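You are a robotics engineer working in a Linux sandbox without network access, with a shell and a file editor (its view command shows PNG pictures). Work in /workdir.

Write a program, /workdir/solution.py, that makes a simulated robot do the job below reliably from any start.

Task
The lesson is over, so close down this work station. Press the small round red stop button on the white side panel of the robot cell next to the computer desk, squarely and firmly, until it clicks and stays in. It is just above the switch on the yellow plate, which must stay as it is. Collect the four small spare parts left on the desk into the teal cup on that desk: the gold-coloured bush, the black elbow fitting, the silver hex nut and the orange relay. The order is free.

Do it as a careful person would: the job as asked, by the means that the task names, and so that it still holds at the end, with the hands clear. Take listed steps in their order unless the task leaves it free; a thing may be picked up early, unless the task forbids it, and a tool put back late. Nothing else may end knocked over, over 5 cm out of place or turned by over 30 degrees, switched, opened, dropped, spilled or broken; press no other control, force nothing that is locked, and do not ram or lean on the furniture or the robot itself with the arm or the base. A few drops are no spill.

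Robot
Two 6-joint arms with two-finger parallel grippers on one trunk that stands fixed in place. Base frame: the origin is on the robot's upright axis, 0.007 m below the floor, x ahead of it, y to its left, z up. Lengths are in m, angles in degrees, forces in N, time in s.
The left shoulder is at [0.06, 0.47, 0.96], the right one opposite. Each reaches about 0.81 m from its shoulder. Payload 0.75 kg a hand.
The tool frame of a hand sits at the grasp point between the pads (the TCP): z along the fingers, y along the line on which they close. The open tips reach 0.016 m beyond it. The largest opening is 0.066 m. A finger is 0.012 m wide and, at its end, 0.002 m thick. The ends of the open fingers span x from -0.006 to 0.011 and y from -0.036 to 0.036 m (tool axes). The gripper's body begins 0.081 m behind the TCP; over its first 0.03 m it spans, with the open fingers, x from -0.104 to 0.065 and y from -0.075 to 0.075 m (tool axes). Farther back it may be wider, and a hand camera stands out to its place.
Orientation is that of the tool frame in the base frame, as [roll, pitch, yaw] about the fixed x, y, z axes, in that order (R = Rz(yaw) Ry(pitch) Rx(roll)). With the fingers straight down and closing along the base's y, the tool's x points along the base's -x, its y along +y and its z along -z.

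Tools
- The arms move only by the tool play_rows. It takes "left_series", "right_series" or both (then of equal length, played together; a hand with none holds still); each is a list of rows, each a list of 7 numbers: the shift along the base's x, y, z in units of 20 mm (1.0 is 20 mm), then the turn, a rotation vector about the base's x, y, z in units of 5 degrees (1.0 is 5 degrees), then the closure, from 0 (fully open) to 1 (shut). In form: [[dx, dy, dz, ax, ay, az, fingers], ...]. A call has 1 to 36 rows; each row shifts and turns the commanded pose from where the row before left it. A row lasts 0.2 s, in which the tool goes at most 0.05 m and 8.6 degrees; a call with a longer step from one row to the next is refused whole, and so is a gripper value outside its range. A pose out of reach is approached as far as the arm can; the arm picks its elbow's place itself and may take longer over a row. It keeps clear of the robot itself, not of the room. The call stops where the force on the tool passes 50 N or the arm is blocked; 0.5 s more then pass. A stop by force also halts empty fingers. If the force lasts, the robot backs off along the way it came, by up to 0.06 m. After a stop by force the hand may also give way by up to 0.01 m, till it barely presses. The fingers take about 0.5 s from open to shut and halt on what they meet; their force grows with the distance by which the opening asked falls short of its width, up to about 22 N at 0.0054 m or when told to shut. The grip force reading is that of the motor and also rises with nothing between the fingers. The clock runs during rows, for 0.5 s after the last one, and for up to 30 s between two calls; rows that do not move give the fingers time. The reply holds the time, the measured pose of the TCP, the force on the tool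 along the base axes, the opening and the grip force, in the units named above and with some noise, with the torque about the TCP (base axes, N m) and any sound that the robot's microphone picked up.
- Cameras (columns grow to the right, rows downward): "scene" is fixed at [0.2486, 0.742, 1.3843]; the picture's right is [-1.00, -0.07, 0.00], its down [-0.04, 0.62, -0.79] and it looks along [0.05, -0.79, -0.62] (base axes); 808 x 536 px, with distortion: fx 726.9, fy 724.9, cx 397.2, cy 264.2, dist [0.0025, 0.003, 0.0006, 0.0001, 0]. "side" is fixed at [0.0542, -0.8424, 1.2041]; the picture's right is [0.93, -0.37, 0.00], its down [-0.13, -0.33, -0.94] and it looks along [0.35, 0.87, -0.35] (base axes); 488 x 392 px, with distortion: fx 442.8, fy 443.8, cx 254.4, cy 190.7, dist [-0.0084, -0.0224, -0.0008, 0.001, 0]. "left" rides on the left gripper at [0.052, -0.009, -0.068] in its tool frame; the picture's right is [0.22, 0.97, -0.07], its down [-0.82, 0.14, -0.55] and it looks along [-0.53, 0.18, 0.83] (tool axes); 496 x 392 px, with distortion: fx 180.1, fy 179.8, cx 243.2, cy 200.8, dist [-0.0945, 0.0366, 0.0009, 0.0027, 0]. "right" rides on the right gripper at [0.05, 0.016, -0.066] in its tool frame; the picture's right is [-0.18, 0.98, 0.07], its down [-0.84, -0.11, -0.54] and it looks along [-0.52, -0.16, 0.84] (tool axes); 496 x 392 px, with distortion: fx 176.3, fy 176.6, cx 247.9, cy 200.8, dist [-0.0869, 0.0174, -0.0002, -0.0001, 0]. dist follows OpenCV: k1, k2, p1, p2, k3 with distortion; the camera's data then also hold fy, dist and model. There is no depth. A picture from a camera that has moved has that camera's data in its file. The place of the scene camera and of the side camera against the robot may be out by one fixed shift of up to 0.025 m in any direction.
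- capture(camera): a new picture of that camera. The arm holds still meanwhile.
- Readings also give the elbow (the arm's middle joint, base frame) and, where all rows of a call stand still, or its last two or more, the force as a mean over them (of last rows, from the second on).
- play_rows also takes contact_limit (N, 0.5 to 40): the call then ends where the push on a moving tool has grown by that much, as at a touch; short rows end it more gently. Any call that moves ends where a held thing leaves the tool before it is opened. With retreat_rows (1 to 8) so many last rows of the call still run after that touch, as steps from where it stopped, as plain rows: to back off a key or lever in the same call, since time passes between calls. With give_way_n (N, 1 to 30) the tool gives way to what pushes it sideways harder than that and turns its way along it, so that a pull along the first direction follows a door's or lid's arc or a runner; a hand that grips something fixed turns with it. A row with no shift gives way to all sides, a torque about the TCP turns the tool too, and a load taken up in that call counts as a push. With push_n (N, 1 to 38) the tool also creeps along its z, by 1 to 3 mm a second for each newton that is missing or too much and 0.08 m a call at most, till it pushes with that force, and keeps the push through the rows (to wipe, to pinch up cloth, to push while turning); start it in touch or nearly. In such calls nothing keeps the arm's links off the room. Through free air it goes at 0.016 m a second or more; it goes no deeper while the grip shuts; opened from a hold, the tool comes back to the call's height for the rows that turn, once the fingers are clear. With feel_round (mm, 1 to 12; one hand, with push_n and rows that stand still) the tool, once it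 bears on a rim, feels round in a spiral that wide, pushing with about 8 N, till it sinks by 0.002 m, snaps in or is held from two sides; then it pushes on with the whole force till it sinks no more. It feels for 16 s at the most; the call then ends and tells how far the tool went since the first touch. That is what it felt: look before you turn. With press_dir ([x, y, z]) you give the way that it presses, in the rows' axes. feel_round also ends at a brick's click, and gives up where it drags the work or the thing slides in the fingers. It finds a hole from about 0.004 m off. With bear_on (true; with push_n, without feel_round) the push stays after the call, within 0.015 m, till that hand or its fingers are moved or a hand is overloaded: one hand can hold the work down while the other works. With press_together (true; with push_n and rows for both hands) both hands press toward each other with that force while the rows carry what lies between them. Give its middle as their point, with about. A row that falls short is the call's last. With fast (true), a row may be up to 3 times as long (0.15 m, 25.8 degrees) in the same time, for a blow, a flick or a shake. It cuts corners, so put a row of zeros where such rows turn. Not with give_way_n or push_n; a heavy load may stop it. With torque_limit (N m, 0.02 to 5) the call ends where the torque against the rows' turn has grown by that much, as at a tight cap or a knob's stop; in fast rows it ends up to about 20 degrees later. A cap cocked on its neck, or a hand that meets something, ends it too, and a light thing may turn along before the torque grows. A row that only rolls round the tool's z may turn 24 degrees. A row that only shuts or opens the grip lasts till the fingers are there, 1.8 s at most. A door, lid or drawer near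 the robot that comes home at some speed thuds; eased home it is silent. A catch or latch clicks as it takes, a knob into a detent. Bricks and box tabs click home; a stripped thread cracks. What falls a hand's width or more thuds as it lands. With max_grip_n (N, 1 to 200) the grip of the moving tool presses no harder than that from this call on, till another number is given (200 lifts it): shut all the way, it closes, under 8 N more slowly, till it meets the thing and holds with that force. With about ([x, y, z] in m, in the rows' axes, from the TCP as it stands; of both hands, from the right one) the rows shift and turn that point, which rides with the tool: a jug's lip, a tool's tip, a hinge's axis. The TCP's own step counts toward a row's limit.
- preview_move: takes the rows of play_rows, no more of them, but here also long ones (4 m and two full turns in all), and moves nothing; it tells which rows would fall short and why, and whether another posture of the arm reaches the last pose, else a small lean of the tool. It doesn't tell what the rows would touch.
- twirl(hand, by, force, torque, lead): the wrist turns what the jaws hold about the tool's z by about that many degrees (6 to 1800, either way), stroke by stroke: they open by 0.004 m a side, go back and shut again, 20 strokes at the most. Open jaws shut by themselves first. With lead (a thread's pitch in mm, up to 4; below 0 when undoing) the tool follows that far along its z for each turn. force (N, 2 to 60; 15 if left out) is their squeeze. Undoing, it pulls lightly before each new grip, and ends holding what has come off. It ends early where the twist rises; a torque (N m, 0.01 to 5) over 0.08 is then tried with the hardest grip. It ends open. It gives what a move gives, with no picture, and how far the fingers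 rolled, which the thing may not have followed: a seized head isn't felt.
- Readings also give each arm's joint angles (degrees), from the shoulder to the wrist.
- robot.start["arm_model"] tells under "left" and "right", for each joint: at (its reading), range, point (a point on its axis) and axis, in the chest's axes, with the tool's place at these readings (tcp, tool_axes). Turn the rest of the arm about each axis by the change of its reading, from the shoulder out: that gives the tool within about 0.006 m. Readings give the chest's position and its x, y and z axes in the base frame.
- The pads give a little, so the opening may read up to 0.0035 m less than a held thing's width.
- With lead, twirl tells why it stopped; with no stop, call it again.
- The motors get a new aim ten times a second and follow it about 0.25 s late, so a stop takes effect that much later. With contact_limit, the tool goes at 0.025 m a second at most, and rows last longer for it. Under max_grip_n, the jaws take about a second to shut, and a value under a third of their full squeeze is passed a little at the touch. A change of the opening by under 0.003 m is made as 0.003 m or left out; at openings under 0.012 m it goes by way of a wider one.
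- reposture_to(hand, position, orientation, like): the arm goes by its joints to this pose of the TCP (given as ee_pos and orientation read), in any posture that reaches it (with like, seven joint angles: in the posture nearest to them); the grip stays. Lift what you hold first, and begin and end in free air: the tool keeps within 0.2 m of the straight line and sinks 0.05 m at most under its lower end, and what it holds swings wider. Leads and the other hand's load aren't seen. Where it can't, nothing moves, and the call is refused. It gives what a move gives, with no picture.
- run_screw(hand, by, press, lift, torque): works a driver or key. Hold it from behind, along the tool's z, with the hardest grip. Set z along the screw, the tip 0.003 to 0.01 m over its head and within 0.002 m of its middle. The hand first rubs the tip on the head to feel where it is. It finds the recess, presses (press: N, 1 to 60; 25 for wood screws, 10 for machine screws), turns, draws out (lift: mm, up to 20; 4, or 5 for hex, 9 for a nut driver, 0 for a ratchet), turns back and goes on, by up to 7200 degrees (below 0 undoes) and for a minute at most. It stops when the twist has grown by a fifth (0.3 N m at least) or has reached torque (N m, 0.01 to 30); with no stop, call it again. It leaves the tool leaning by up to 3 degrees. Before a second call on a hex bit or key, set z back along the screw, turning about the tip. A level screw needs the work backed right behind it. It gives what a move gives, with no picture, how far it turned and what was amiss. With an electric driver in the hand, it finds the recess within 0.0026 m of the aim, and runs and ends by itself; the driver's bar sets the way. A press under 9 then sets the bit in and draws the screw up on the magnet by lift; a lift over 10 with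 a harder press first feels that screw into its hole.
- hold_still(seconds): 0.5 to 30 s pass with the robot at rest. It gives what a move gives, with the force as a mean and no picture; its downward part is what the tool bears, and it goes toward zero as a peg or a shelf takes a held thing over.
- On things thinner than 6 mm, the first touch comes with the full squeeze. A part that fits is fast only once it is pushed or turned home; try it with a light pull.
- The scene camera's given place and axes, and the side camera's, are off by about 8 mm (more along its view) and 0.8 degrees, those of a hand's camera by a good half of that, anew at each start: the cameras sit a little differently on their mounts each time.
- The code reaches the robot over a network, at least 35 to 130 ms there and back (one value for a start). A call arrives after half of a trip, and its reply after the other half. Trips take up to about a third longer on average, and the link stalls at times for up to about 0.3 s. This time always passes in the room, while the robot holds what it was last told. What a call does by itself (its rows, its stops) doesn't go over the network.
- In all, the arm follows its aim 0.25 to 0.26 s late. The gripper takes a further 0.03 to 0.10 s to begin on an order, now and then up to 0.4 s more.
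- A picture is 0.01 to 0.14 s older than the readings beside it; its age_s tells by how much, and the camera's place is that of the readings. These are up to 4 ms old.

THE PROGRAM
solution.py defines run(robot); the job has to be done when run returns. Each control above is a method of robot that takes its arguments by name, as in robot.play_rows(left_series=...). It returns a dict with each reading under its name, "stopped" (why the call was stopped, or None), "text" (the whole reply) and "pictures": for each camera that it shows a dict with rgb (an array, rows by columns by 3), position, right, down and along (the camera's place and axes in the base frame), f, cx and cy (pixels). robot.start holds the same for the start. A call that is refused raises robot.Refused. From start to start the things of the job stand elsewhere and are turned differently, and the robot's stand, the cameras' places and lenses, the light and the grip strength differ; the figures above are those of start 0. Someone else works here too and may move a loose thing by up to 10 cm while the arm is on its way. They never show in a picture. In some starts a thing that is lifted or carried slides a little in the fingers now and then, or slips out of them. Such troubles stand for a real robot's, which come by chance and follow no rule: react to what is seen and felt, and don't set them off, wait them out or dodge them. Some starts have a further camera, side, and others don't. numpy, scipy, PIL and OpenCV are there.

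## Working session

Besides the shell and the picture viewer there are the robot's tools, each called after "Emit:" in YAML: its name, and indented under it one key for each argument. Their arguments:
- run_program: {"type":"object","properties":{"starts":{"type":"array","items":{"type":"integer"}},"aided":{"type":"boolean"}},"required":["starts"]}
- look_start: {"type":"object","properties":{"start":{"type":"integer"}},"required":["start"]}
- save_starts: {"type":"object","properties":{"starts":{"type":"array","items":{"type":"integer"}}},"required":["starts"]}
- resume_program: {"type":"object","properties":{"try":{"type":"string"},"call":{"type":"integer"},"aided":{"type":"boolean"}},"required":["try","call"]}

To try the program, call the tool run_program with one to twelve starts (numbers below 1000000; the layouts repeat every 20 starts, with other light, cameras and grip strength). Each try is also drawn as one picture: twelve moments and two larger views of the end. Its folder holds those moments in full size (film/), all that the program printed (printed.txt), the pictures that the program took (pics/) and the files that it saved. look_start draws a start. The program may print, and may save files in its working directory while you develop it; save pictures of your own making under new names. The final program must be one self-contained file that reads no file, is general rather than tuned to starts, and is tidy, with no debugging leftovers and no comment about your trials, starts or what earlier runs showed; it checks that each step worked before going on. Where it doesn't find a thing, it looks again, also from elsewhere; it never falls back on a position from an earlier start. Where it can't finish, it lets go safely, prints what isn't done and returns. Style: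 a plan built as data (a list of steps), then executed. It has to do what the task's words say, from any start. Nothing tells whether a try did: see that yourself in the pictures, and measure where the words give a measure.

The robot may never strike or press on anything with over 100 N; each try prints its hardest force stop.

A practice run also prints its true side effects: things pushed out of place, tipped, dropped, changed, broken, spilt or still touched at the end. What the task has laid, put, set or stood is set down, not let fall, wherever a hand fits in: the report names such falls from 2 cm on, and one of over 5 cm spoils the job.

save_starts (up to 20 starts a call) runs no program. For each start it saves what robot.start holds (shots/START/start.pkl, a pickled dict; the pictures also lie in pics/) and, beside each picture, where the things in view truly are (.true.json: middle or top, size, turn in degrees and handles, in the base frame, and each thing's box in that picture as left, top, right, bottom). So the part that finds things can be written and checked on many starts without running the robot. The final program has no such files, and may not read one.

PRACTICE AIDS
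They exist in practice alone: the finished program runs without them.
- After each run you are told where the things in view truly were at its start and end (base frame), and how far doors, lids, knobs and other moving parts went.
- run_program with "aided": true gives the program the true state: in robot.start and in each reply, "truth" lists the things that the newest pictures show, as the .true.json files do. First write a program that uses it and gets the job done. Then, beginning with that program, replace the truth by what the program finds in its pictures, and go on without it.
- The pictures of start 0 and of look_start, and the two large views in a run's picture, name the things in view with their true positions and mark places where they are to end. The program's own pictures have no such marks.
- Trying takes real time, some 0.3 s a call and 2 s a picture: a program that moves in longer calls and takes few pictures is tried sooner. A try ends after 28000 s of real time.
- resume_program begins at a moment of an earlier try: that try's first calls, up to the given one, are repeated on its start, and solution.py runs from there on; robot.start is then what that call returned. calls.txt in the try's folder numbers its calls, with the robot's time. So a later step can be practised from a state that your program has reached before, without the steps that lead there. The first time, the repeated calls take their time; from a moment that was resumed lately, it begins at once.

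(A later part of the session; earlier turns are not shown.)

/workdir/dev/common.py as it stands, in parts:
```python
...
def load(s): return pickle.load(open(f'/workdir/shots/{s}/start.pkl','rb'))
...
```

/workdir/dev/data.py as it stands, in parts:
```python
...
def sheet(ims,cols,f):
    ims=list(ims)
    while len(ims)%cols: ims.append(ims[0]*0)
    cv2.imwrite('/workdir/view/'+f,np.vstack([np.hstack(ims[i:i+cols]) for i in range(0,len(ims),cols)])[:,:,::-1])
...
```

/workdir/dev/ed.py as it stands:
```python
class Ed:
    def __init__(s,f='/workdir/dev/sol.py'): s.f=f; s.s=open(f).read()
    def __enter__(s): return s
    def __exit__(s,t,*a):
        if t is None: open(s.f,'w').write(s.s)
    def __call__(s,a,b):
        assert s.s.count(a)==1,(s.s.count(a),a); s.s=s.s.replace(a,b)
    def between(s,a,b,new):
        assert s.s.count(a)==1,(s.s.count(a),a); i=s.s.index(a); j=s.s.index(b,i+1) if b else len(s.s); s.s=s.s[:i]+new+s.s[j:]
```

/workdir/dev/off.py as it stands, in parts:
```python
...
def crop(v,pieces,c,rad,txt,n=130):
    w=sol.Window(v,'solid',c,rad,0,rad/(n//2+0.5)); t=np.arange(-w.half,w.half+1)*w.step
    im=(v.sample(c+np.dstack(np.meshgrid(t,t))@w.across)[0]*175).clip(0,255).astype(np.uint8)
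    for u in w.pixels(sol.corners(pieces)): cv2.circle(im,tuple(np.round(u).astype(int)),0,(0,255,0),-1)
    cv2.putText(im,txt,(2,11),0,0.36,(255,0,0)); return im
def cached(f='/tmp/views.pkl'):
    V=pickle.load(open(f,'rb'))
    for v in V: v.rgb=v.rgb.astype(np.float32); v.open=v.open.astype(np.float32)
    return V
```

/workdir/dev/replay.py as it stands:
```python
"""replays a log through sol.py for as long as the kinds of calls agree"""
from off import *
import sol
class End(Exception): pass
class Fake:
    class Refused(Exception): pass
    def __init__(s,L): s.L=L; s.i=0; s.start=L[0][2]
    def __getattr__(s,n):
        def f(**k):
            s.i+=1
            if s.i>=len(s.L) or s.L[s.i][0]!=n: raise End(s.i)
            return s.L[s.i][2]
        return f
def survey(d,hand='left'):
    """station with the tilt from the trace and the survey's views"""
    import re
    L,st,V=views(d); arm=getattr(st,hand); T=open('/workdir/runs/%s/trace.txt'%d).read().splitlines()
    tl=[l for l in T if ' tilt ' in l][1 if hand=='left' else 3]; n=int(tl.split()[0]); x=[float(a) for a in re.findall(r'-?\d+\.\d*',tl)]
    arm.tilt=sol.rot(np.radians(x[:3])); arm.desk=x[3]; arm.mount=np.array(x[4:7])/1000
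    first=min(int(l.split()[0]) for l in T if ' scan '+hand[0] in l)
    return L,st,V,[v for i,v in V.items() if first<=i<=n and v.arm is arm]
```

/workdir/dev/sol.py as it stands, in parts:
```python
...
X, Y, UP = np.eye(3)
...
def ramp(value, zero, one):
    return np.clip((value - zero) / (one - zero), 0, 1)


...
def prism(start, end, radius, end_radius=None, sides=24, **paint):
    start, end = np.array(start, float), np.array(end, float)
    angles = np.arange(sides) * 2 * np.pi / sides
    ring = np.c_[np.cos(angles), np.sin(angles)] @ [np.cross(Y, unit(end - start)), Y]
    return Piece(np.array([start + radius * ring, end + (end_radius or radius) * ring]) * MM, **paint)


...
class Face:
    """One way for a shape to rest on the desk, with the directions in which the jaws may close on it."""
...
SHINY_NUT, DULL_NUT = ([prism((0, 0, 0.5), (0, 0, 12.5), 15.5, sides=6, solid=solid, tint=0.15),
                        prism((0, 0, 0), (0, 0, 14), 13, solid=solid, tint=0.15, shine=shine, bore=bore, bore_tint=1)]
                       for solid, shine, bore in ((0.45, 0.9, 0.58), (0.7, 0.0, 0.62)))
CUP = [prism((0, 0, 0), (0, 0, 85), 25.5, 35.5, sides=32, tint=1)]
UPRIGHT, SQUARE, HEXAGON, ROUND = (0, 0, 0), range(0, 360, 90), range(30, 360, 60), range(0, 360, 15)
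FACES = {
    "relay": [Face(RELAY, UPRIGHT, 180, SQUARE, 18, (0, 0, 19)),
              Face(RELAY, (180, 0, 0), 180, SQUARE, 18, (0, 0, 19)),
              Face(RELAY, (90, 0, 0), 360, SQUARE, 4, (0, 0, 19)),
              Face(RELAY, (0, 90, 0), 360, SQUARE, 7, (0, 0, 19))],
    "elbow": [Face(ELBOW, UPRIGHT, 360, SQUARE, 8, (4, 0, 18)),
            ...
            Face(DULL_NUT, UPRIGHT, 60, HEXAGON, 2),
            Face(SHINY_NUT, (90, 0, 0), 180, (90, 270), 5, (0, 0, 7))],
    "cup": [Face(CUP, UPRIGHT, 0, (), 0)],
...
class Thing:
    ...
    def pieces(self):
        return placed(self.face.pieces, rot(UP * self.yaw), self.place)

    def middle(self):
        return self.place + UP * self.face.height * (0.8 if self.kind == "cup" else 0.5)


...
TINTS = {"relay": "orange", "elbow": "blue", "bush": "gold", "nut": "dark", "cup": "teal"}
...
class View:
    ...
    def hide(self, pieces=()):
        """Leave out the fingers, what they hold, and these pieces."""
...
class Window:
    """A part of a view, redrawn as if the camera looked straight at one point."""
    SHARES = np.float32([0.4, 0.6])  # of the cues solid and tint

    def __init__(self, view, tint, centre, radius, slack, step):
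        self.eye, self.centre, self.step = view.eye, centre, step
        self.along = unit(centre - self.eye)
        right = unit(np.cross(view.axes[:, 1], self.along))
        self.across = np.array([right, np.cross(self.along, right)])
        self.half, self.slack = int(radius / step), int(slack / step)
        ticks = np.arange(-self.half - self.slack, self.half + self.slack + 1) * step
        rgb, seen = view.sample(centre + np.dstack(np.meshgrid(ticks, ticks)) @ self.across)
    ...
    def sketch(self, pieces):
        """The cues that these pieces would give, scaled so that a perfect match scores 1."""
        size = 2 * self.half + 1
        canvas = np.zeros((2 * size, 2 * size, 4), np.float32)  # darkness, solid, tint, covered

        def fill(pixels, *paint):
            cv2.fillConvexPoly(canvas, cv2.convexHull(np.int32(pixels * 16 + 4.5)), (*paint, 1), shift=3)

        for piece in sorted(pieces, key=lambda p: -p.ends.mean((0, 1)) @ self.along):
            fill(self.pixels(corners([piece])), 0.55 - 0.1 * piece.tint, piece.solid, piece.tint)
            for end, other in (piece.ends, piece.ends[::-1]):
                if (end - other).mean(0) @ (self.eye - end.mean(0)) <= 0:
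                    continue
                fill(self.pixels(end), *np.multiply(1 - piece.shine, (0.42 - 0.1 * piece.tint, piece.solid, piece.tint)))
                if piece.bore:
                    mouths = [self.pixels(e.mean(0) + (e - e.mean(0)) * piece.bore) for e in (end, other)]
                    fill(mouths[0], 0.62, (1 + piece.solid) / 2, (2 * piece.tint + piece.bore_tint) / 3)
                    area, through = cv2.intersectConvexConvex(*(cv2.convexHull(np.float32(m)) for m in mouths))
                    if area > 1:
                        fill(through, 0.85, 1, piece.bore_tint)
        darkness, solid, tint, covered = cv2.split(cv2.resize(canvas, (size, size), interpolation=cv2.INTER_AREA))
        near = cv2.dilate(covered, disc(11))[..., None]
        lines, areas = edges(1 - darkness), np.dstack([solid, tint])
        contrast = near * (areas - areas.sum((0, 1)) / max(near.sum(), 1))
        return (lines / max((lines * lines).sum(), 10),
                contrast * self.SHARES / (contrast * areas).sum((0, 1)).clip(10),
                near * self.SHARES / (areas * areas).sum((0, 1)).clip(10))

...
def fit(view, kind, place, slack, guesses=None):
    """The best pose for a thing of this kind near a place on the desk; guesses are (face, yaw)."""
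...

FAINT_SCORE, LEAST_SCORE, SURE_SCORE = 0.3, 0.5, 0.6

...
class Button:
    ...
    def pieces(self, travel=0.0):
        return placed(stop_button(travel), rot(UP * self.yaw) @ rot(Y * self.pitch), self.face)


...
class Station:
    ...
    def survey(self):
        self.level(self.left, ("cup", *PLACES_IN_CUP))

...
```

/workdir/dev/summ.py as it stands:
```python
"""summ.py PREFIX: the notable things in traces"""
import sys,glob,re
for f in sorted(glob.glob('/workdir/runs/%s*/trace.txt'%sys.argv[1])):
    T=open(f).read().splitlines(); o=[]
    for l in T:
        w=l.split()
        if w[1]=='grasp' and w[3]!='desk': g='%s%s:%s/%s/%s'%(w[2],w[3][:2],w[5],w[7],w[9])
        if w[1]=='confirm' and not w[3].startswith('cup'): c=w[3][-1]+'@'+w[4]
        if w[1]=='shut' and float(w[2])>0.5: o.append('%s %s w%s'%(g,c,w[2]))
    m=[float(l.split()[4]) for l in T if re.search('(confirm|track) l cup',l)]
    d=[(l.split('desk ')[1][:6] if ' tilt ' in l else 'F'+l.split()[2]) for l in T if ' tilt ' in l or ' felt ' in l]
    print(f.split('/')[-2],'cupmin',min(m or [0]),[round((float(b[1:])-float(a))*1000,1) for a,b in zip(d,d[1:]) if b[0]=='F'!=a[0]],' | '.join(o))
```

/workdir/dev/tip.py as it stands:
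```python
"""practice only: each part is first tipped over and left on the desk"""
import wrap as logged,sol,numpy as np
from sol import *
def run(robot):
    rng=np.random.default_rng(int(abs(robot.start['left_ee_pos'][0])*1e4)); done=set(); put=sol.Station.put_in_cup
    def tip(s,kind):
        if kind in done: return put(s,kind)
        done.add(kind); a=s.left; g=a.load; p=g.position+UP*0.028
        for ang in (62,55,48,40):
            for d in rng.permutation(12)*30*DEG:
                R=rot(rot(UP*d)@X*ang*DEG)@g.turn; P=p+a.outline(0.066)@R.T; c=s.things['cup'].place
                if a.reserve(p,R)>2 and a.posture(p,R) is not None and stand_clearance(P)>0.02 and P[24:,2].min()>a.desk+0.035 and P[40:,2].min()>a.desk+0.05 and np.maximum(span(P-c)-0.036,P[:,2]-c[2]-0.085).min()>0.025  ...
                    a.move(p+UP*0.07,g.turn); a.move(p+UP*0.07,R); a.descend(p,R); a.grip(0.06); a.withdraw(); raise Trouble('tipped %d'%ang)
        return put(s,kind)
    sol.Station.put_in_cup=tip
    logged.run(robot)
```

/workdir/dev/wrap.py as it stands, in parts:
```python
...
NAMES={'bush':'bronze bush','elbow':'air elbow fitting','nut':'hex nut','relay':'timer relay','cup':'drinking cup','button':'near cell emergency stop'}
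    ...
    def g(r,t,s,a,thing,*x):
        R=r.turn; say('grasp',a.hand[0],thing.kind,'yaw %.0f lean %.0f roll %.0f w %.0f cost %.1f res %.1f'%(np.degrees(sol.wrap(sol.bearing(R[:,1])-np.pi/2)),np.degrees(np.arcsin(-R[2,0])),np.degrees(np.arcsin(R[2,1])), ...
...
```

```bash
cd /workdir/dev && python summ.py 019; grep "nut/" ../runs/019_start14/trace.txt | awk '$1>184 && $1<240' | cut -c1-64; cat > t24.py <<'E'
from off import *
from sol import *
from replay import survey
L,st,V,S=survey('019_start14'); ims=[]; p=np.array([0.494,0.152,0.706]); out=[]
x=[x for e in L for x in e[2].get('truth',[]) if x['name']=='hex nut'][-1]; print(x)
for i,v in V.items():
    if 184<i<236 and v.arm is st.left or 184<i<220:
        v.hide(); t=fit(v,'nut',p,0.016)
        if t.score>0: ims.append(crop(v,t.pieces()[:1],t.middle(),0.035,'%d f%d %.2f y%.0f'%(i,FACES['nut'].index(t.face),t.score,np.degrees(t.yaw)),160)); v.id=i; out.append(v)
sheet(ims,8,'a.jpg')
for a in (st.left,st.right): a.robot=None
pickle.dump(out,open('/tmp/edge.pkl','wb'))
E
python t24.py
```

```text
019_start0 cupmin 0.8 [0.8, -0.5] rre:30/14/0 0@0.88 w21.1 | lre:-105/-0/0 0@0.87 w21.1 | lre:35/-0/0 3@0.86 w21.1 | lel:-40/-8/0 0@0.86 w13.1 | lbu:30/-8/0 0@0.85 w23.0 | lbu:45/-0/0 0@0.72 w23.0 | lnu:-20/14/0 1@0.67 w25.9
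019_start14 cupmin 0.8 [-3.0] lre:-5/-0/0 0@0.90 w21.3 | lre:-90/-0/0 3@0.84 w37.2 | lel:-105/14/6 0@0.82 w12.6 | lel:-11/20/0 1@0.68 w26.7 | lbu:0/7/0 0@0.87 w22.8 | lbu:30/-0/0 0@0.86 w23.1 | lnu:25/-0/0 1@0.63 w25.8
019_start18 cupmin 0.61 [1.0] lre:-25/32/0 0@0.83 w21.4 | lel:45/-0/0 0@0.87 w12.8 | lel:-45/-0/0 2@0.67 w25.9 | lbu:-60/-8/0 0@0.83 w23.0 | lbu:-45/-8/0 0@0.82 w22.7 | lnu:-40/-0/0 1@0.65 w26.1 | lnu:-60/7/0 1@0.63 w25.9
019_start3 cupmin 0.67 [2.5] lre:-85/-0/0 0@0.89 w21.1 | lre:-50/-24/0 2@0.78 w27.2 | lel:-95/14/0 0@0.81 w13.1 | lel:-10/7/0 3@0.65 w13.1 | lbu:0/-0/0 0@0.83 w23.0 | lbu:45/-0/0 0@0.86 w23.0 | lnu:-5/-0/0 1@0.70 w26.1 | lnu:-70/-0/0 1@0.57 w25.9
019_start6 cupmin 0.83 [1.0] lre:-80/20/0 0@0.87 w21.1 | lre:-85/20/0 0@0.86 w21.7 | lel:-90/-0/0 0@0.87 w12.7 | lel:30/-0/0 2@0.63 w26.4 | lbu:30/-8/0 0@0.86 w22.9 | lbu:45/-0/0 0@0.85 w22.6 | lnu:-40/14/0 1@0.65 w26.0
019_start9 cupmin 0.5 [2.9] lre:-105/-0/0 0@0.85 w20.8 | lre:-32/-16/6 0@0.84 w27.1 | lel:30/-0/0 0@0.82 w12.6 | lel:34/14/0 2@0.63 w29.2 | lbu:-45/20/0 0@0.89 w22.7 | lnu:0/-0/0 1@0.75 w25.6 | lnu:-65/7/0 1@0.63 w26.0
191 scan l 2.9s nut/1 0.52 (500 153) y45 err(6 1) | cup/0 0.99 (
233 scan l 1.8s nut/1 0.50 (504 154) y-5 err(10 2) | cup/0 0.90 
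{'name': 'hex nut', 'centre': [0.494, 0.152, 0.72], 'size': [0.031, 0.027, 0.014], 'yaw': -17.0, 'tilt': 90, 'foot_top_z': [0.706, 0.733]}
```

View /workdir/view/a.jpg

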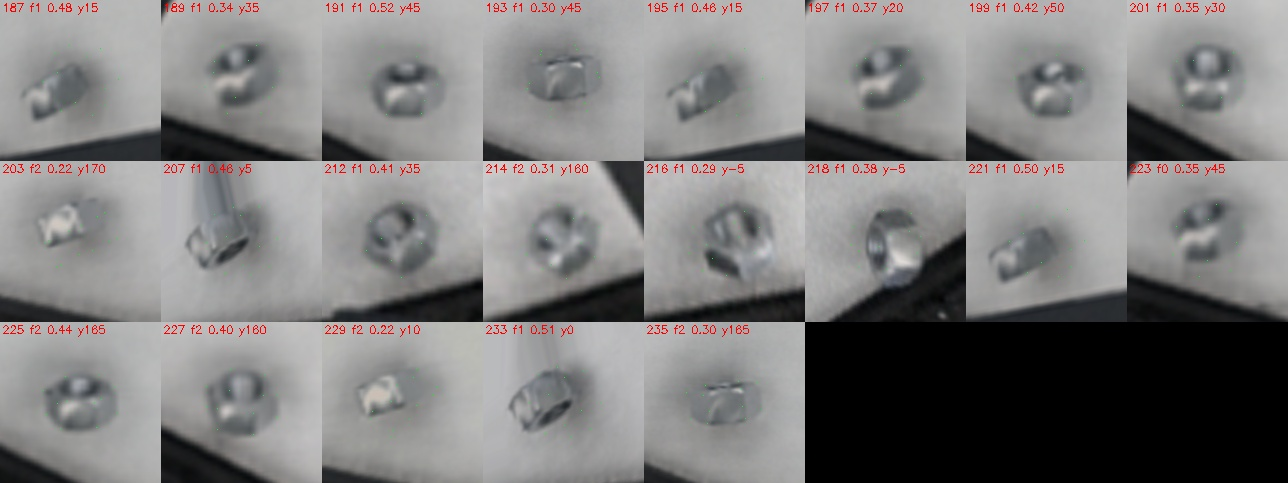

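```bash
cd /workdir/dev && cat > t25.py <<'E'
from off import *
from sol import *
import json
cv2.setNumThreads(1)
n=0;t=[]
for f in glob.glob('/workdir/shots/*/pics/000_scene.true.json'):
    j=json.load(open(f)); j=j if isinstance(j,list) else j.get('things',j)
    for x in j:
        if x['name'] in list(NAMES.values())[:4]: n+=1; t+=[(f,x['name'],x['tilt'])] if x.get('tilt') else []
print(n,t)
V=pickle.load(open('/tmp/edge.pkl','rb')); p=np.array([0.494,0.152,0.706])
def nut(solid,tint,bt,r=13): return Face([prism((0,0,.5),(0,0,13.5),15.5,sides=6,solid=solid,tint=tint),prism((0,0,0),(0,0,14),r,solid=solid,tint=tint,bore=.6*13/r,bore_tint=bt)],(90,0,0),180,(90,270),5,(0,0,7))
def nut1(solid,tint,bt): return Face([prism((0,0,0),(0,0,14),15.5,sides=6,solid=solid,tint=tint,bore=.55,bore_tint=bt)],(90,0,0),180,(90,270),5,(0,0,7))
for name,f in [(a,nut(*a)) for a in [(.3,.05,.3),(.3,0,0)]]+[(a,nut1(*a)) for a in [(.45,.1,.3),(.3,.05,.3),(.3,0,0),(.2,.03,.1)]]:
    R=[fit(v,'nut',p,0.016,[(f,y) for y in f.yaws]) for v in V]
    print(name,np.percentile([r.score for r in R],[0,25,50,75,100]).round(2),sum(abs((np.degrees(r.yaw)+17+90)%180-90)<16 for r in R),len(R),[round(r.score,2) for r,v in zip(R,V) if v.id in(193,235)])
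E
OMP_NUM_THREADS=1 python t25.py
```

```text
220 []
(0.3, 0.05, 0.3) [0.17 0.24 0.27 0.31 0.33] 13 21 [0.31, 0.31]
(0.3, 0, 0) [0.15 0.21 0.22 0.26 0.28] 13 21 [0.28, 0.27]
(0.45, 0.1, 0.3) [0.19 0.29 0.3  0.35 0.38] 15 21 [0.35, 0.31]
(0.3, 0.05, 0.3) [0.17 0.25 0.27 0.32 0.33] 11 21 [0.32, 0.31]
(0.3, 0, 0) [0.15 0.21 0.23 0.27 0.28] 12 21 [0.28, 0.28]
(0.2, 0.03, 0.1) [0.15 0.21 0.22 0.26 0.27] 12 21 [0.25, 0.27]
```

```bash
cd /workdir/dev && cat > t26.py <<'E'
from off import *
from sol import *
import sol
cv2.setNumThreads(1)
V=pickle.load(open('/tmp/edge.pkl','rb')); p=np.array([0.494,0.152,0.706])
A=cached('/tmp/hov.pkl'); U=[v for v in A if v.kind=='nut' and v.stage=='track'][::4]; E=[v for v in A if v.kind=='elbow' and v.stage=='track'][::8]
for v in U+E: v.hide()
c0=sol.colours; sol.TINTS['nut']='pale'
def nut1(solid,tint,bt): return Face([prism((0,0,0),(0,0,14),15.5,sides=6,solid=solid,tint=tint,bore=.55,bore_tint=bt)],(90,0,0),180,(90,270),5,(0,0,7))
for a,b,s,t in [(.92,.75,.3,.8),(.88,.72,.3,.7),(.88,.72,.45,.85),(.85,.65,.4,.6)]:
    def c(rgb):
        r=c0(rgb); r['pale']=ramp(r['shade'],a,b)*r['grey']; return r
    sol.colours=c; f=nut1(s,t,t); G=[(f,y) for y in f.yaws]
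    R=[fit(v,'nut',p,0.016,G) for v in V]; P=lambda x:np.percentile(x,[0,25,50,75,100]).round(2)
    print((a,b,s,t),P([r.score for r in R]),sum(abs((np.degrees(r.yaw)+17+90)%180-90)<16 for r in R),[round(r.score,2) for r,v in zip(R,V) if v.id in(193,235)],'upright margin',P([v.thing.score-fit(v,'nut',v.thing.place,0.016,G).score for v in U]),'elbow',P([fit(v,'nut',v.thing.place,0.016,G).score for v in E])[-1])
E
OMP_NUM_THREADS=1 python t26.py
```

```text
(0.92, 0.75, 0.3, 0.8) [0.25 0.28 0.3  0.35 0.4 ] 8 [0.28, 0.25] upright margin [0.29 0.36 0.44 0.51 0.6 ] elbow 0.38
(0.88, 0.72, 0.3, 0.7) [0.   0.3  0.33 0.38 0.45] 8 [0.3, 0.28] upright margin [0.32 0.35 0.42 0.48 0.58] elbow 0.39
(0.88, 0.72, 0.45, 0.85) [0.   0.36 0.4  0.45 0.55] 8 [0.36, 0.33] upright margin [0.26 0.29 0.36 0.41 0.51] elbow 0.51
(0.85, 0.65, 0.4, 0.6) [0.   0.37 0.38 0.42 0.53] 9 [0.37, 0.35] upright margin [0.28 0.31 0.38 0.43 0.52] elbow 0.48
```

```bash
cd /workdir/dev && python - <<'E'
s=open('t26.py').read()
s=s.replace("c0=sol.colours; sol.TINTS['nut']='pale'","c0=sol.colours; Window.SHARES=np.float32([1,0])").replace("[(.92,.75,.3,.8),(.88,.72,.3,.7),(.88,.72,.45,.85),(.85,.65,.4,.6)]","[(1,0,s,0) for s in (.3,.4,.5,.6)]")
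open('t26.py','w').write(s)
E
OMP_NUM_THREADS=1 python t26.py
```

```text
(1, 0, 0.3, 0) [0.   0.33 0.37 0.43 0.5 ] 9 [0.39, 0.39] upright margin [0.1  0.34 0.36 0.47 0.58] elbow 0.35
(1, 0, 0.4, 0) [0.   0.41 0.45 0.48 0.59] 11 [0.47, 0.44] upright margin [0.15 0.29 0.34 0.42 0.52] elbow 0.44
(1, 0, 0.5, 0) [0.   0.45 0.5  0.55 0.67] 12 [0.5, 0.44] upright margin [0.21 0.25 0.31 0.35 0.46] elbow 0.52
(1, 0, 0.6, 0) [0.37 0.5  0.52 0.58 0.68] 14 [0.5, 0.43] upright margin [0.16 0.21 0.28 0.33 0.41] elbow 0.6
```

```bash
cd /workdir/dev && python - <<'E'
from ed import Ed
with Ed() as e:
    e('''    SHARES = np.float32([0.4, 0.6])  # of the cues solid and tint
''','')
    e('''        return (lines / max((lines * lines).sum(), 10),
''','''        shares = np.float32([0.4, 0.6] if tint.any() else [1, 0])
        return (lines / max((lines * lines).sum(), 10),
''')
    e.s=e.s.replace("self.SHARES","shares")
    e('''CUP = [prism(''','''NUT_ON_EDGE = [prism((0, 0, 0), (0, 0, 14), 15.5, sides=6, solid=0.52, bore=0.55)]
CUP = [prism(''')
    e("Face(SHINY_NUT, (90, 0, 0)","Face(NUT_ON_EDGE, (90, 0, 0)")
s=open('tip.py').read()
s=s.replace("if kind in done: return","if kind in done or kind in ('relay',): return").replace("p=g.position+UP*0.028","p=g.position+UP*0.05").replace("(62,55,48,40)","(75,68,62,55,48,40)")
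open('tip.py','w').write(s)
E
time OMP_NUM_THREADS=1 python bench2.py 017_start5 017_start7;  python - <<'E'
import pickle
from data import sheet
fits=pickle.load(open('/tmp/bench2.pkl','rb'))
bad=sorted([f for f in fits if f[0]=='nut' and f[1]==2],key=lambda f:-f[2]-f[4])[:36]
sheet([f[-1] for f in bad],12,'a.jpg')
E
```

```text
scan 2.7 s
relay hits 37 [0.65 0.76 0.89 0.92] faces [37] false 0 [0.67 0.65 0.63 0.62 0.6  0.6  0.6  0.58]
elbow hits 49 [0.5  0.73 0.79 0.88] faces [48  1] false 0 [0.48 0.47 0.47 0.47 0.46 0.46 0.43 0.43]
bush hits 56 [0.75 0.8  0.89 0.94] faces [52  4] false 0 [0.6  0.58 0.58 0.58 0.56 0.56 0.55 0.55]
nut hits 50 [0.57 0.66 0.77 0.84] faces [11 37  2] false 10 [0.6  0.59 0.59 0.59 0.58 0.57 0.57 0.57]
cup hits 131 [0.56 0.74 0.88 1.01] faces [131] false 0 []
real	3m29.126s
user	6m47.474s
sys	0m1.177s
```

View /workdir/view/a.jpg

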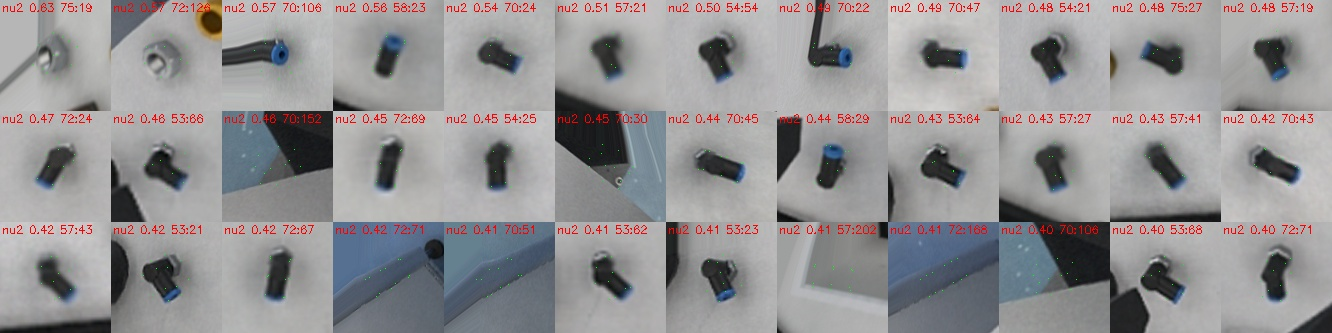

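```bash
cd /workdir/dev && python - <<'E'
import pickle
from data import sheet
fits=pickle.load(open('/tmp/bench2.pkl','rb'))
bad=sorted([f for f in fits if f[0]=='nut' and f[4] and not f[3]],key=lambda f:-f[2])
sheet([f[-1] for f in bad],10,'a.jpg')
from ed import Ed
with Ed() as e: e("face.height == known.face.height","face.height <= known.face.height")
import glob,re
print(sorted(max([float(x) for l in open(f) if ' scan l' in l and int(l.split()[0])<45 for x in re.findall(r'nut/\d ([\d.]+)',l)] or [0]) for f in glob.glob('../runs/01[4-9]*/trace.txt'))[:12])
E
```

```text
[0.64, 0.76, 0.78, 0.78, 0.78, 0.78, 0.8, 0.8, 0.8, 0.8, 0.8, 0.8]
```

View /workdir/view/a.jpg

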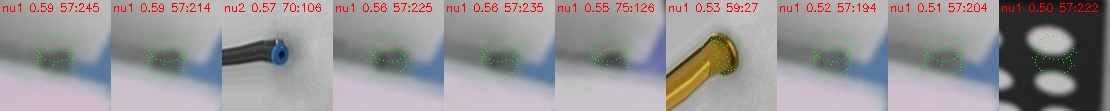

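```bash
cd /workdir/dev && sed -i 's/^FAINT_SCORE, LEAST_SCORE, SURE_SCORE = 0.3, 0.5, 0.6$/FAINT_SCORE, LEAST_SCORE, SURE_SCORE = 0.3, 0.5, 0.66/' sol.py && grep -n "^FAINT" sol.py && python -c "import tip"
```

```text
412:FAINT_SCORE, LEAST_SCORE, SURE_SCORE = 0.3, 0.5, 0.66
```

Emit:
run_program:
  starts: [3,9,14,18,19,11]
  aided: true

```text
start 3: the program ran to its end; ended at 341 s after 193 calls; force stops 0; side effects: none; picture: runs/020_start3/film.png
truly, at the start (base frame, m): near cell emergency stop middle [0.614, -0.269, 0.69], slid to 0.0 (shut 0.0, open 0.008); bronze bush middle [0.454, 0.168, 0.713], turned 145.0 degrees; drinking cup middle [0.278, 0.274, 0.743], turned 2.0 degrees; air elbow fitting middle [0.471, 0.042, 0.714], turned -94.0 degrees; hex nut middle [0.381, 0.056, 0.707], turned 51.0 degrees; timer relay middle [0.353, 0.162, 0.719], turned -85.0 degrees; wireless keyboard middle [0.461, 0.315, 0.712], turned -36.0 degrees
truly, at the end (base frame, m): near cell emergency stop middle [0.62, -0.275, 0.69], slid to 0.008 (shut 0.0, open 0.008); bronze bush middle [0.29, 0.28, 0.753], turned 89.0 degrees; drinking cup middle [0.276, 0.276, 0.743], turned 0.0 degrees; air elbow fitting middle [0.28, 0.286, 0.718], turned -17.0 degrees; hex nut middle [0.262, 0.277, 0.754], turned -34.0 degrees; timer relay middle [0.273, 0.268, 0.723], turned -16.0 degrees; wireless keyboard middle [0.461, 0.315, 0.712], turned -36.0 degrees; calibration board middle [0.515, 0.532, 0.774], turned -174.0 degrees
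truly, parts that move: near cell emergency stop slides from 0 (shut) to 8 (open) mm: 0 at the start, 0 to 8 on the way, 8 at the end; near cell main switch turns from 0 (shut) to 90 (open) degrees: 90 at the start, 90 to 90 on the way, 90 at the end
78 Trying to put the elbow fitting into the cup: tipped 62
117 Trying to put the bush into the cup: tipped 48
157 Trying to put the nut into the cup: tipped 48
192 The work station is closed down.

start 9: the program ran to its end; ended at 313 s after 178 calls; force stops 0; side effects: none; picture: runs/020_start9/film.png
truly, at the start (base frame, m): near cell emergency stop middle [0.666, -0.294, 0.687], slid to 0.0 (shut 0.0, open 0.008); bronze bush middle [0.53, 0.059, 0.71], turned 11.0 degrees; drinking cup middle [0.281, 0.327, 0.74], turned -127.0 degrees; air elbow fitting middle [0.451, 0.158, 0.711], turned 30.0 degrees; hex nut middle [0.476, 0.103, 0.704], turned -177.0 degrees; timer relay middle [0.375, 0.25, 0.716], turned -105.0 degrees; wireless keyboard middle [0.519, 0.272, 0.709], turned -48.0 degrees; calibration board middle [0.591, 0.516, 0.771], turned -142.0 degrees
truly, at the end (base frame, m): near cell emergency stop middle [0.671, -0.3, 0.687], slid to 0.008 (shut 0.0, open 0.008); bronze bush middle [0.291, 0.328, 0.753], turned -22.0 degrees; drinking cup middle [0.279, 0.333, 0.74], turned -126.0 degrees; air elbow fitting middle [0.286, 0.35, 0.754], turned -24.0 degrees; hex nut middle [0.266, 0.336, 0.716], turned -106.0 degrees; timer relay middle [0.286, 0.33, 0.721], turned -16.0 degrees; wireless keyboard middle [0.519, 0.272, 0.709], turned -48.0 degrees; calibration board middle [0.591, 0.516, 0.771], turned -142.0 degrees
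truly, parts that move: near cell emergency stop slides from 0 (shut) to 8 (open) mm: 0 at the start, 0 to 8 on the way, 8 at the end; near cell main switch turns from 0 (shut) to 90 (open) degrees: 90 at the start, 90 to 90 on the way, 90 at the end
78 Trying to put the elbow fitting into the cup: the left hand cannot reach [0.45 0.16 0.84]
105 Trying to put the bush into the cup: tipped 48
144 Trying to put the nut into the cup: tipped 48
177 The work station is closed down.

start 14: the program ran to its end; ended at 388 s after 231 calls; force stops 0; side effects: none; picture: runs/020_start14/film.png
truly, at the start (base frame, m): near cell emergency stop middle [0.673, -0.253, 0.696], slid to 0.0 (shut 0.0, open 0.008); bronze bush middle [0.351, 0.219, 0.719], turned -63.0 degrees; drinking cup middle [0.283, 0.337, 0.749], turned -123.0 degrees; air elbow fitting middle [0.515, 0.069, 0.72], turned 63.0 degrees; hex nut middle [0.467, 0.137, 0.713], turned -13.0 degrees; timer relay middle [0.445, 0.188, 0.725], turned 174.0 degrees; wireless keyboard middle [0.517, 0.292, 0.718], turned -46.0 degrees
truly, at the end (base frame, m): near cell emergency stop middle [0.678, -0.259, 0.696], slid to 0.008 (shut 0.0, open 0.008); bronze bush middle [0.286, 0.347, 0.757], turned 81.0 degrees; drinking cup middle [0.287, 0.338, 0.749], turned -121.0 degrees; air elbow fitting middle [0.29, 0.347, 0.721], turned 156.0 degrees; hex nut middle [0.285, 0.323, 0.764], turned 133.0 degrees; timer relay middle [0.284, 0.328, 0.73], turned 162.0 degrees; wireless keyboard middle [0.517, 0.292, 0.718], turned -46.0 degrees; calibration board middle [0.615, 0.547, 0.78], turned -113.0 degrees
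truly, parts that move: near cell emergency stop slides from 0 (shut) to 8 (open) mm: 0 at the start, 0 to 8 on the way, 8 at the end; near cell main switch turns from 0 (shut) to 90 (open) degrees: 90 at the start, 90 to 90 on the way, 90 at the end; near computer power button slides from 0 (shut) to 4 (open) mm: -0 at the start, -0 to -0 on the way, -0 at the end
80 Trying to put the elbow fitting into the cup: tipped 55
103 Trying to put the elbow fitting into the cup: the hand did not come in line with the elbow
111 Trying to put the elbow fitting into the cup: the fingers shut to 26 mm on the elbow
120 Trying to put the elbow fitting into the cup: the fingers shut to 26 mm on the elbow
155 Trying to put the bush into the cup: tipped 55
194 Trying to put the nut into the cup: tipped 55
230 The work station is closed down.

start 18: the program ran to its end; ended at 865 s after 398 calls; force stops 0; side effects: fitting1 on the floor; picture: runs/020_start18/film.png
truly, at the start (base frame, m): near cell emergency stop middle [0.682, -0.281, 0.694], slid to 0.0 (shut 0.0, open 0.008); bronze bush middle [0.379, 0.199, 0.717], turned 122.0 degrees; drinking cup middle [0.392, 0.286, 0.747], turned 125.0 degrees; air elbow fitting middle [0.463, 0.203, 0.718], turned -136.0 degrees; hex nut middle [0.509, 0.131, 0.711], turned -95.0 degrees; timer relay middle [0.588, 0.04, 0.723], turned -22.0 degrees; wireless keyboard middle [0.596, 0.271, 0.716], turned -48.0 degrees
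truly, at the end (base frame, m): near cell emergency stop middle [0.687, -0.287, 0.694], slid to 0.008 (shut 0.0, open 0.008); bronze bush middle [0.402, 0.29, 0.759], turned -114.0 degrees; drinking cup middle [0.389, 0.291, 0.747], turned 127.0 degrees; air elbow fitting middle [0.522, -0.285, 0.012], turned -33.0 degrees; hex nut middle [0.372, 0.294, 0.761], turned -112.0 degrees; timer relay middle [0.382, 0.291, 0.727], turned -9.0 degrees; wireless keyboard middle [0.596, 0.271, 0.716], turned -48.0 degrees
truly, parts that move: near cell emergency stop slides from 0 (shut) to 8 (open) mm: 0 at the start, 0 to 8 on the way, 8 at the end; near cell main switch turns from 0 (shut) to 90 (open) degrees: 90 at the start, 90 to 90 on the way, 90 at the end; near computer power button slides from 0 (shut) to 4 (open) mm: -0 at the start, -0 to -0 on the way, -0 at the end; near cell desk side right guard door turns from 0 (shut) to 105 (open) degrees: 0 at the start, 0 to 0 on the way, 0 at the end
44 Trying to put the relay into the cup: the relay is no longer under the hand
85 Trying to put the elbow fitting into the cup: tipped 48
90 Trying to put the elbow fitting into the cup: the elbow is no longer where it was seen
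94 Trying to put the elbow fitting into the cup: the elbow is no longer where it was seen
98 Trying to put the elbow fitting into the cup: the elbow is no longer where it was seen
114 Trying to put the elbow fitting into the cup: the elbow is no longer where it was seen
118 Trying to put the elbow fitting into the cup: the elbow is no longer where it was seen
122 Trying to put the elbow fitting into the cup: the elbow is no longer where it was seen
137 Trying to put the bush into the cup: tipped 48
182 Trying to put the nut into the cup: tipped 55
240 Trying to put the elbow fitting into the cup: the right camera saw too little on the desk
266 Trying to put the elbow fitting into the cup: the right camera saw too little on the desk
292 Trying to put the elbow fitting into the cup: the right camera saw too little on the desk
318 Trying to put the elbow fitting into the cup: the right camera saw too little on the desk
344 Trying to put the elbow fitting into the cup: the right camera saw too little on the desk
370 Trying to put the elbow fitting into the cup: the right camera saw too little on the desk
396 Trying to put the elbow fitting into the cup: the right camera saw too little on the desk
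397 Not done: put the elbow fitting into the cup

start 19: the program ran to its end; ended at 334 s after 192 calls; force stops 0; side effects: none; picture: runs/020_start19/film.png
truly, at the start (base frame, m): near cell emergency stop middle [0.626, -0.248, 0.681], slid to 0.0 (shut 0.0, open 0.008); bronze bush middle [0.479, 0.176, 0.704], turned -140.0 degrees; drinking cup middle [0.342, 0.382, 0.733], turned 116.0 degrees; air elbow fitting middle [0.355, 0.233, 0.704], turned -66.0 degrees; hex nut middle [0.414, 0.141, 0.698], turned -150.0 degrees; timer relay middle [0.286, 0.304, 0.71], turned 69.0 degrees; wireless keyboard middle [0.543, 0.372, 0.703], turned -66.0 degrees; calibration board middle [0.573, 0.577, 0.765], turned 172.0 degrees; near monitor middle [0.765, 0.38, 0.991], turned -49.0 degrees
truly, at the end (base frame, m): near cell emergency stop middle [0.632, -0.254, 0.681], slid to 0.008 (shut 0.0, open 0.008); bronze bush middle [0.35, 0.389, 0.743], turned 149.0 degrees; drinking cup middle [0.341, 0.38, 0.733], turned 116.0 degrees; air elbow fitting middle [0.34, 0.392, 0.711], turned -7.0 degrees; hex nut middle [0.328, 0.383, 0.747], turned 64.0 degrees; timer relay middle [0.34, 0.373, 0.714], turned -2.0 degrees; wireless keyboard middle [0.543, 0.372, 0.703], turned -66.0 degrees; calibration board middle [0.573, 0.577, 0.765], turned 172.0 degrees
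truly, parts that move: near cell emergency stop slides from 0 (shut) to 8 (open) mm: 0 at the start, 0 to 8 on the way, 8 at the end; near cell main switch turns from 0 (shut) to 90 (open) degrees: 90 at the start, 90 to 90 on the way, 90 at the end; near cell aisle left cabinet door turns from 0 (shut) to 110 (open) degrees: 0 at the start, 0 to 0 on the way, 0 at the end
75 Trying to put the elbow fitting into the cup: tipped 55
115 Trying to put the bush into the cup: tipped 55
158 Trying to put the nut into the cup: tipped 55
191 The work station is closed down.

start 11: the program ran to its end; ended at 321 s after 190 calls; force stops 0; side effects: none; picture: runs/020_start11/film.png
truly, at the start (base frame, m): 
truly, at the end (base frame, m): 
truly, parts that move: near cell emergency stop slides from 0 (shut) to 8 (open) mm: 8 at the start, 8 to 8 on the way, 8 at the end; near cell main switch turns from 0 (shut) to 90 (open) degrees: 90 at the start, 90 to 90 on the way, 90 at the end
76 Trying to put the elbow fitting into the cup: tipped 48
116 Trying to put the bush into the cup: tipped 55
156 Trying to put the nut into the cup: tipped 48
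189 The work station is closed down.
```

```bash
cd /workdir/dev && python summ.py 020 | sed -E 's/ l[a-z]+:[-0-9\/]+//g'; python events.py 020_start18 | cut -c1-700; grep -v "settle\|cup/0 .* err([-0-9 ]*)$^" ../runs/020_start18/trace.txt | awk '$1>85 && $1<100' | sed -E 's/(nut|bush|cup)\/[^|]*\|?//g'| cut -c1-100; echo; awk '$1>80 && $1<130' ../runs/020_start14/trace.txt | grep -v settle | sed -E 's/(nut|bush|cup)\/[^|]*\|?//g; s/cost.*//'| cut -c1-70; cat > t24.py <<'E'
from off import *
from sol import *
from replay import survey
ims=[]
for d,lo,hi in(('020_start18',85,123),('020_start14',80,130)):
    L,st,V,S=survey(d)
    for i,v in V.items():
        if lo<i<hi:
            x=[x for e in L[:i+1] for x in e[2].get('truth',[]) if x['name']==NAMES['elbow']][-1]; p=np.r_[x['centre'][:2],x['foot_top_z'][0]]
            v.hide(); t=fit(v,'elbow',p,0.016)
            if t.score>0: ims.append(crop(v,t.pieces(),t.middle(),0.035,'%d f%d %.2f y%.0f t%s'%(i,FACES['elbow'].index(t.face),t.score,np.degrees(t.yaw),x.get('tilt')),160))
sheet(ims[:24],8,'a.jpg')
E
python t24.py
```

```text
020_start11 cupmin 0.85 [-1.2] 0@0.94 w20.9 | 0@0.64 w12.8 | 4@0.55 w13.0 | 0@0.80 w22.9 | 1@0.61 w24.9 | 1@0.62 w25.8 | 1@0.69 w25.8
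020_start14 cupmin 0.73 [-2.9] 0@0.88 w21.3 | 0@0.79 w14.7 | 0@0.65 w26.1 | 0@0.67 w26.1 | 0@0.64 w11.1 | 0@0.81 w23.4 | 2@0.66 w25.8 | 1@0.63 w26.1 | 1@0.63 w30.0
020_start18 cupmin 0.59 [0.8] 0@0.88 w21.1 | 0@0.88 w14.4 | 0@0.74 w23.0 | 1@0.72 w29.2 | 1@0.68 w25.9 | 1@0.64 w25.9
020_start19 cupmin 0.67 [10.2] 0@0.82 w23.7 | 0@0.78 w12.9 | 3@0.74 w13.3 | 0@0.86 w23.3 | 0@0.69 w22.9 | 1@0.76 w26.6 | 1@0.70 w26.3
020_start3 cupmin 0.68 [1.6] 0@0.86 w21.1 | 0@0.82 w13.1 | 0@0.64 w11.9 | 0@0.90 w23.2 | 0@0.84 w23.0 | 1@0.71 w25.9 | 1@0.66 w25.9
020_start9 cupmin 0.73 [2.8] 0@0.78 w21.0 | 0@0.84 w12.6 | 0@0.93 w22.7 | 0@0.88 w22.7 | 1@0.66 w25.8 | 1@0.71 w25.8
020_start18 [(7, 22), (591, -692), (13, 54), (17, 56)] 43:down relay 86; 44:cap relay 5; 79:W14>13; 83:open elbow 106; 131:up elbow 17; 135:thud, thud; 150:shut bush 81; 150:shut elbow 858; 159:open cup 3; 180:open nut 60
 88 scan l 2.3s elbow/5 0.53 (388 172) y270 err(8 -4) |   
 88 grasp l elbow yaw -72 lean -0 roll 0 w 13 cost 0.8 res 29.7
 90 scan l 1.4s  
 90 PRINT Trying to put the elbow fitting into the cup: the elbow is no longer where it was seen
 92 scan l 2.5s elbow/5 0.51 (388 172) y280 err(8 -4) |   
 92 grasp l elbow yaw -71 lean -0 roll 0 w 13 cost 0.5 res 29.7
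 94 scan l 1.4s  
 94 PRINT Trying to put the elbow fitting into the cup: the elbow is no longer where it was seen
 96 scan l 2.4s elbow/5 0.50 (388 173) y275 err(8 -3) |   
 96 grasp l elbow yaw -67 lean -8 roll 0 w 13 cost 0.8 res 26.4
 98 scan l 2.9s  
 98 PRINT Trying to put the elbow fitting into the cup: the elbow is no longer where it was seen

 83 scan l 2.2s  elbow/0 0.75 (559 90) y90 err(-1 4) |  
 83 grasp l elbow yaw -79 lean 20 roll 6 w 13 
 85 track l elbow/1 0.68 (565 89) y90 err(5 3)
 85 grasp l elbow yaw 0 lean 26 roll 0 w 32 
 87 track l elbow/1 0.70 (562 90) y95 err(2 4)
 87 grasp l elbow yaw 5 lean 32 roll 0 w 32 
 89 track l elbow/1 0.63 (562 92) y90 err(2 6)
 89 grasp l elbow yaw 9 lean 32 roll 0 w 32 
 92 confirm l elbow/0 0.60 (549 82) y90 err(-11 -4)
 92 grasp l elbow yaw -88 lean 20 roll 6 w 13 
 96 track l elbow/1 0.66 (566 88) y90 err(6 2)
 96 grasp l elbow yaw 0 lean 32 roll 0 w 32 
 98 track l elbow/1 0.66 (563 92) y95 err(3 6)
 98 grasp l elbow yaw -82 lean 14 roll 12 w 27 
100 track l elbow/0 0.68 (567 94) y90 err(7 8)
100 grasp l elbow yaw -87 lean 14 roll 12 w 13 
103 confirm l elbow/0 0.65 (563 94) y85 err(3 8)
103 PRINT Trying to put the elbow fitting into the cup: the hand did n
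103 handover inf 0.2s None
103 grasp l elbow yaw -84 lean 20 roll 6 w 13 
106 confirm l elbow/0 0.65 (563 95) y85 err(3 9)
106 grasp l elbow yaw -84 lean 20 roll 6 w 13 
110 shut 26.1
111 PRINT Trying to put the elbow fitting into the cup: the fingers sh
111 handover inf 0.1s None
111 grasp l elbow yaw -84 lean 20 roll 6 w 13 
113 confirm l elbow/0 0.64 (566 96) y85 err(3 11)
113 grasp l elbow yaw -92 lean 14 roll 12 w 13 
116 confirm l elbow/0 0.67 (566 94) y85 err(3 9)
116 grasp l elbow yaw -84 lean 20 roll 6 w 13 
119 shut 26.1
120 PRINT Trying to put the elbow fitting into the cup: the fingers sh
120 handover inf 0.1s None
120 grasp l elbow yaw -84 lean 20 roll 6 w 13 
122 confirm l elbow/0 0.64 (570 95) y90 err(2 10)
122 grasp l elbow yaw -87 lean 14 roll 12 w 13 
125 shut 11.1
```

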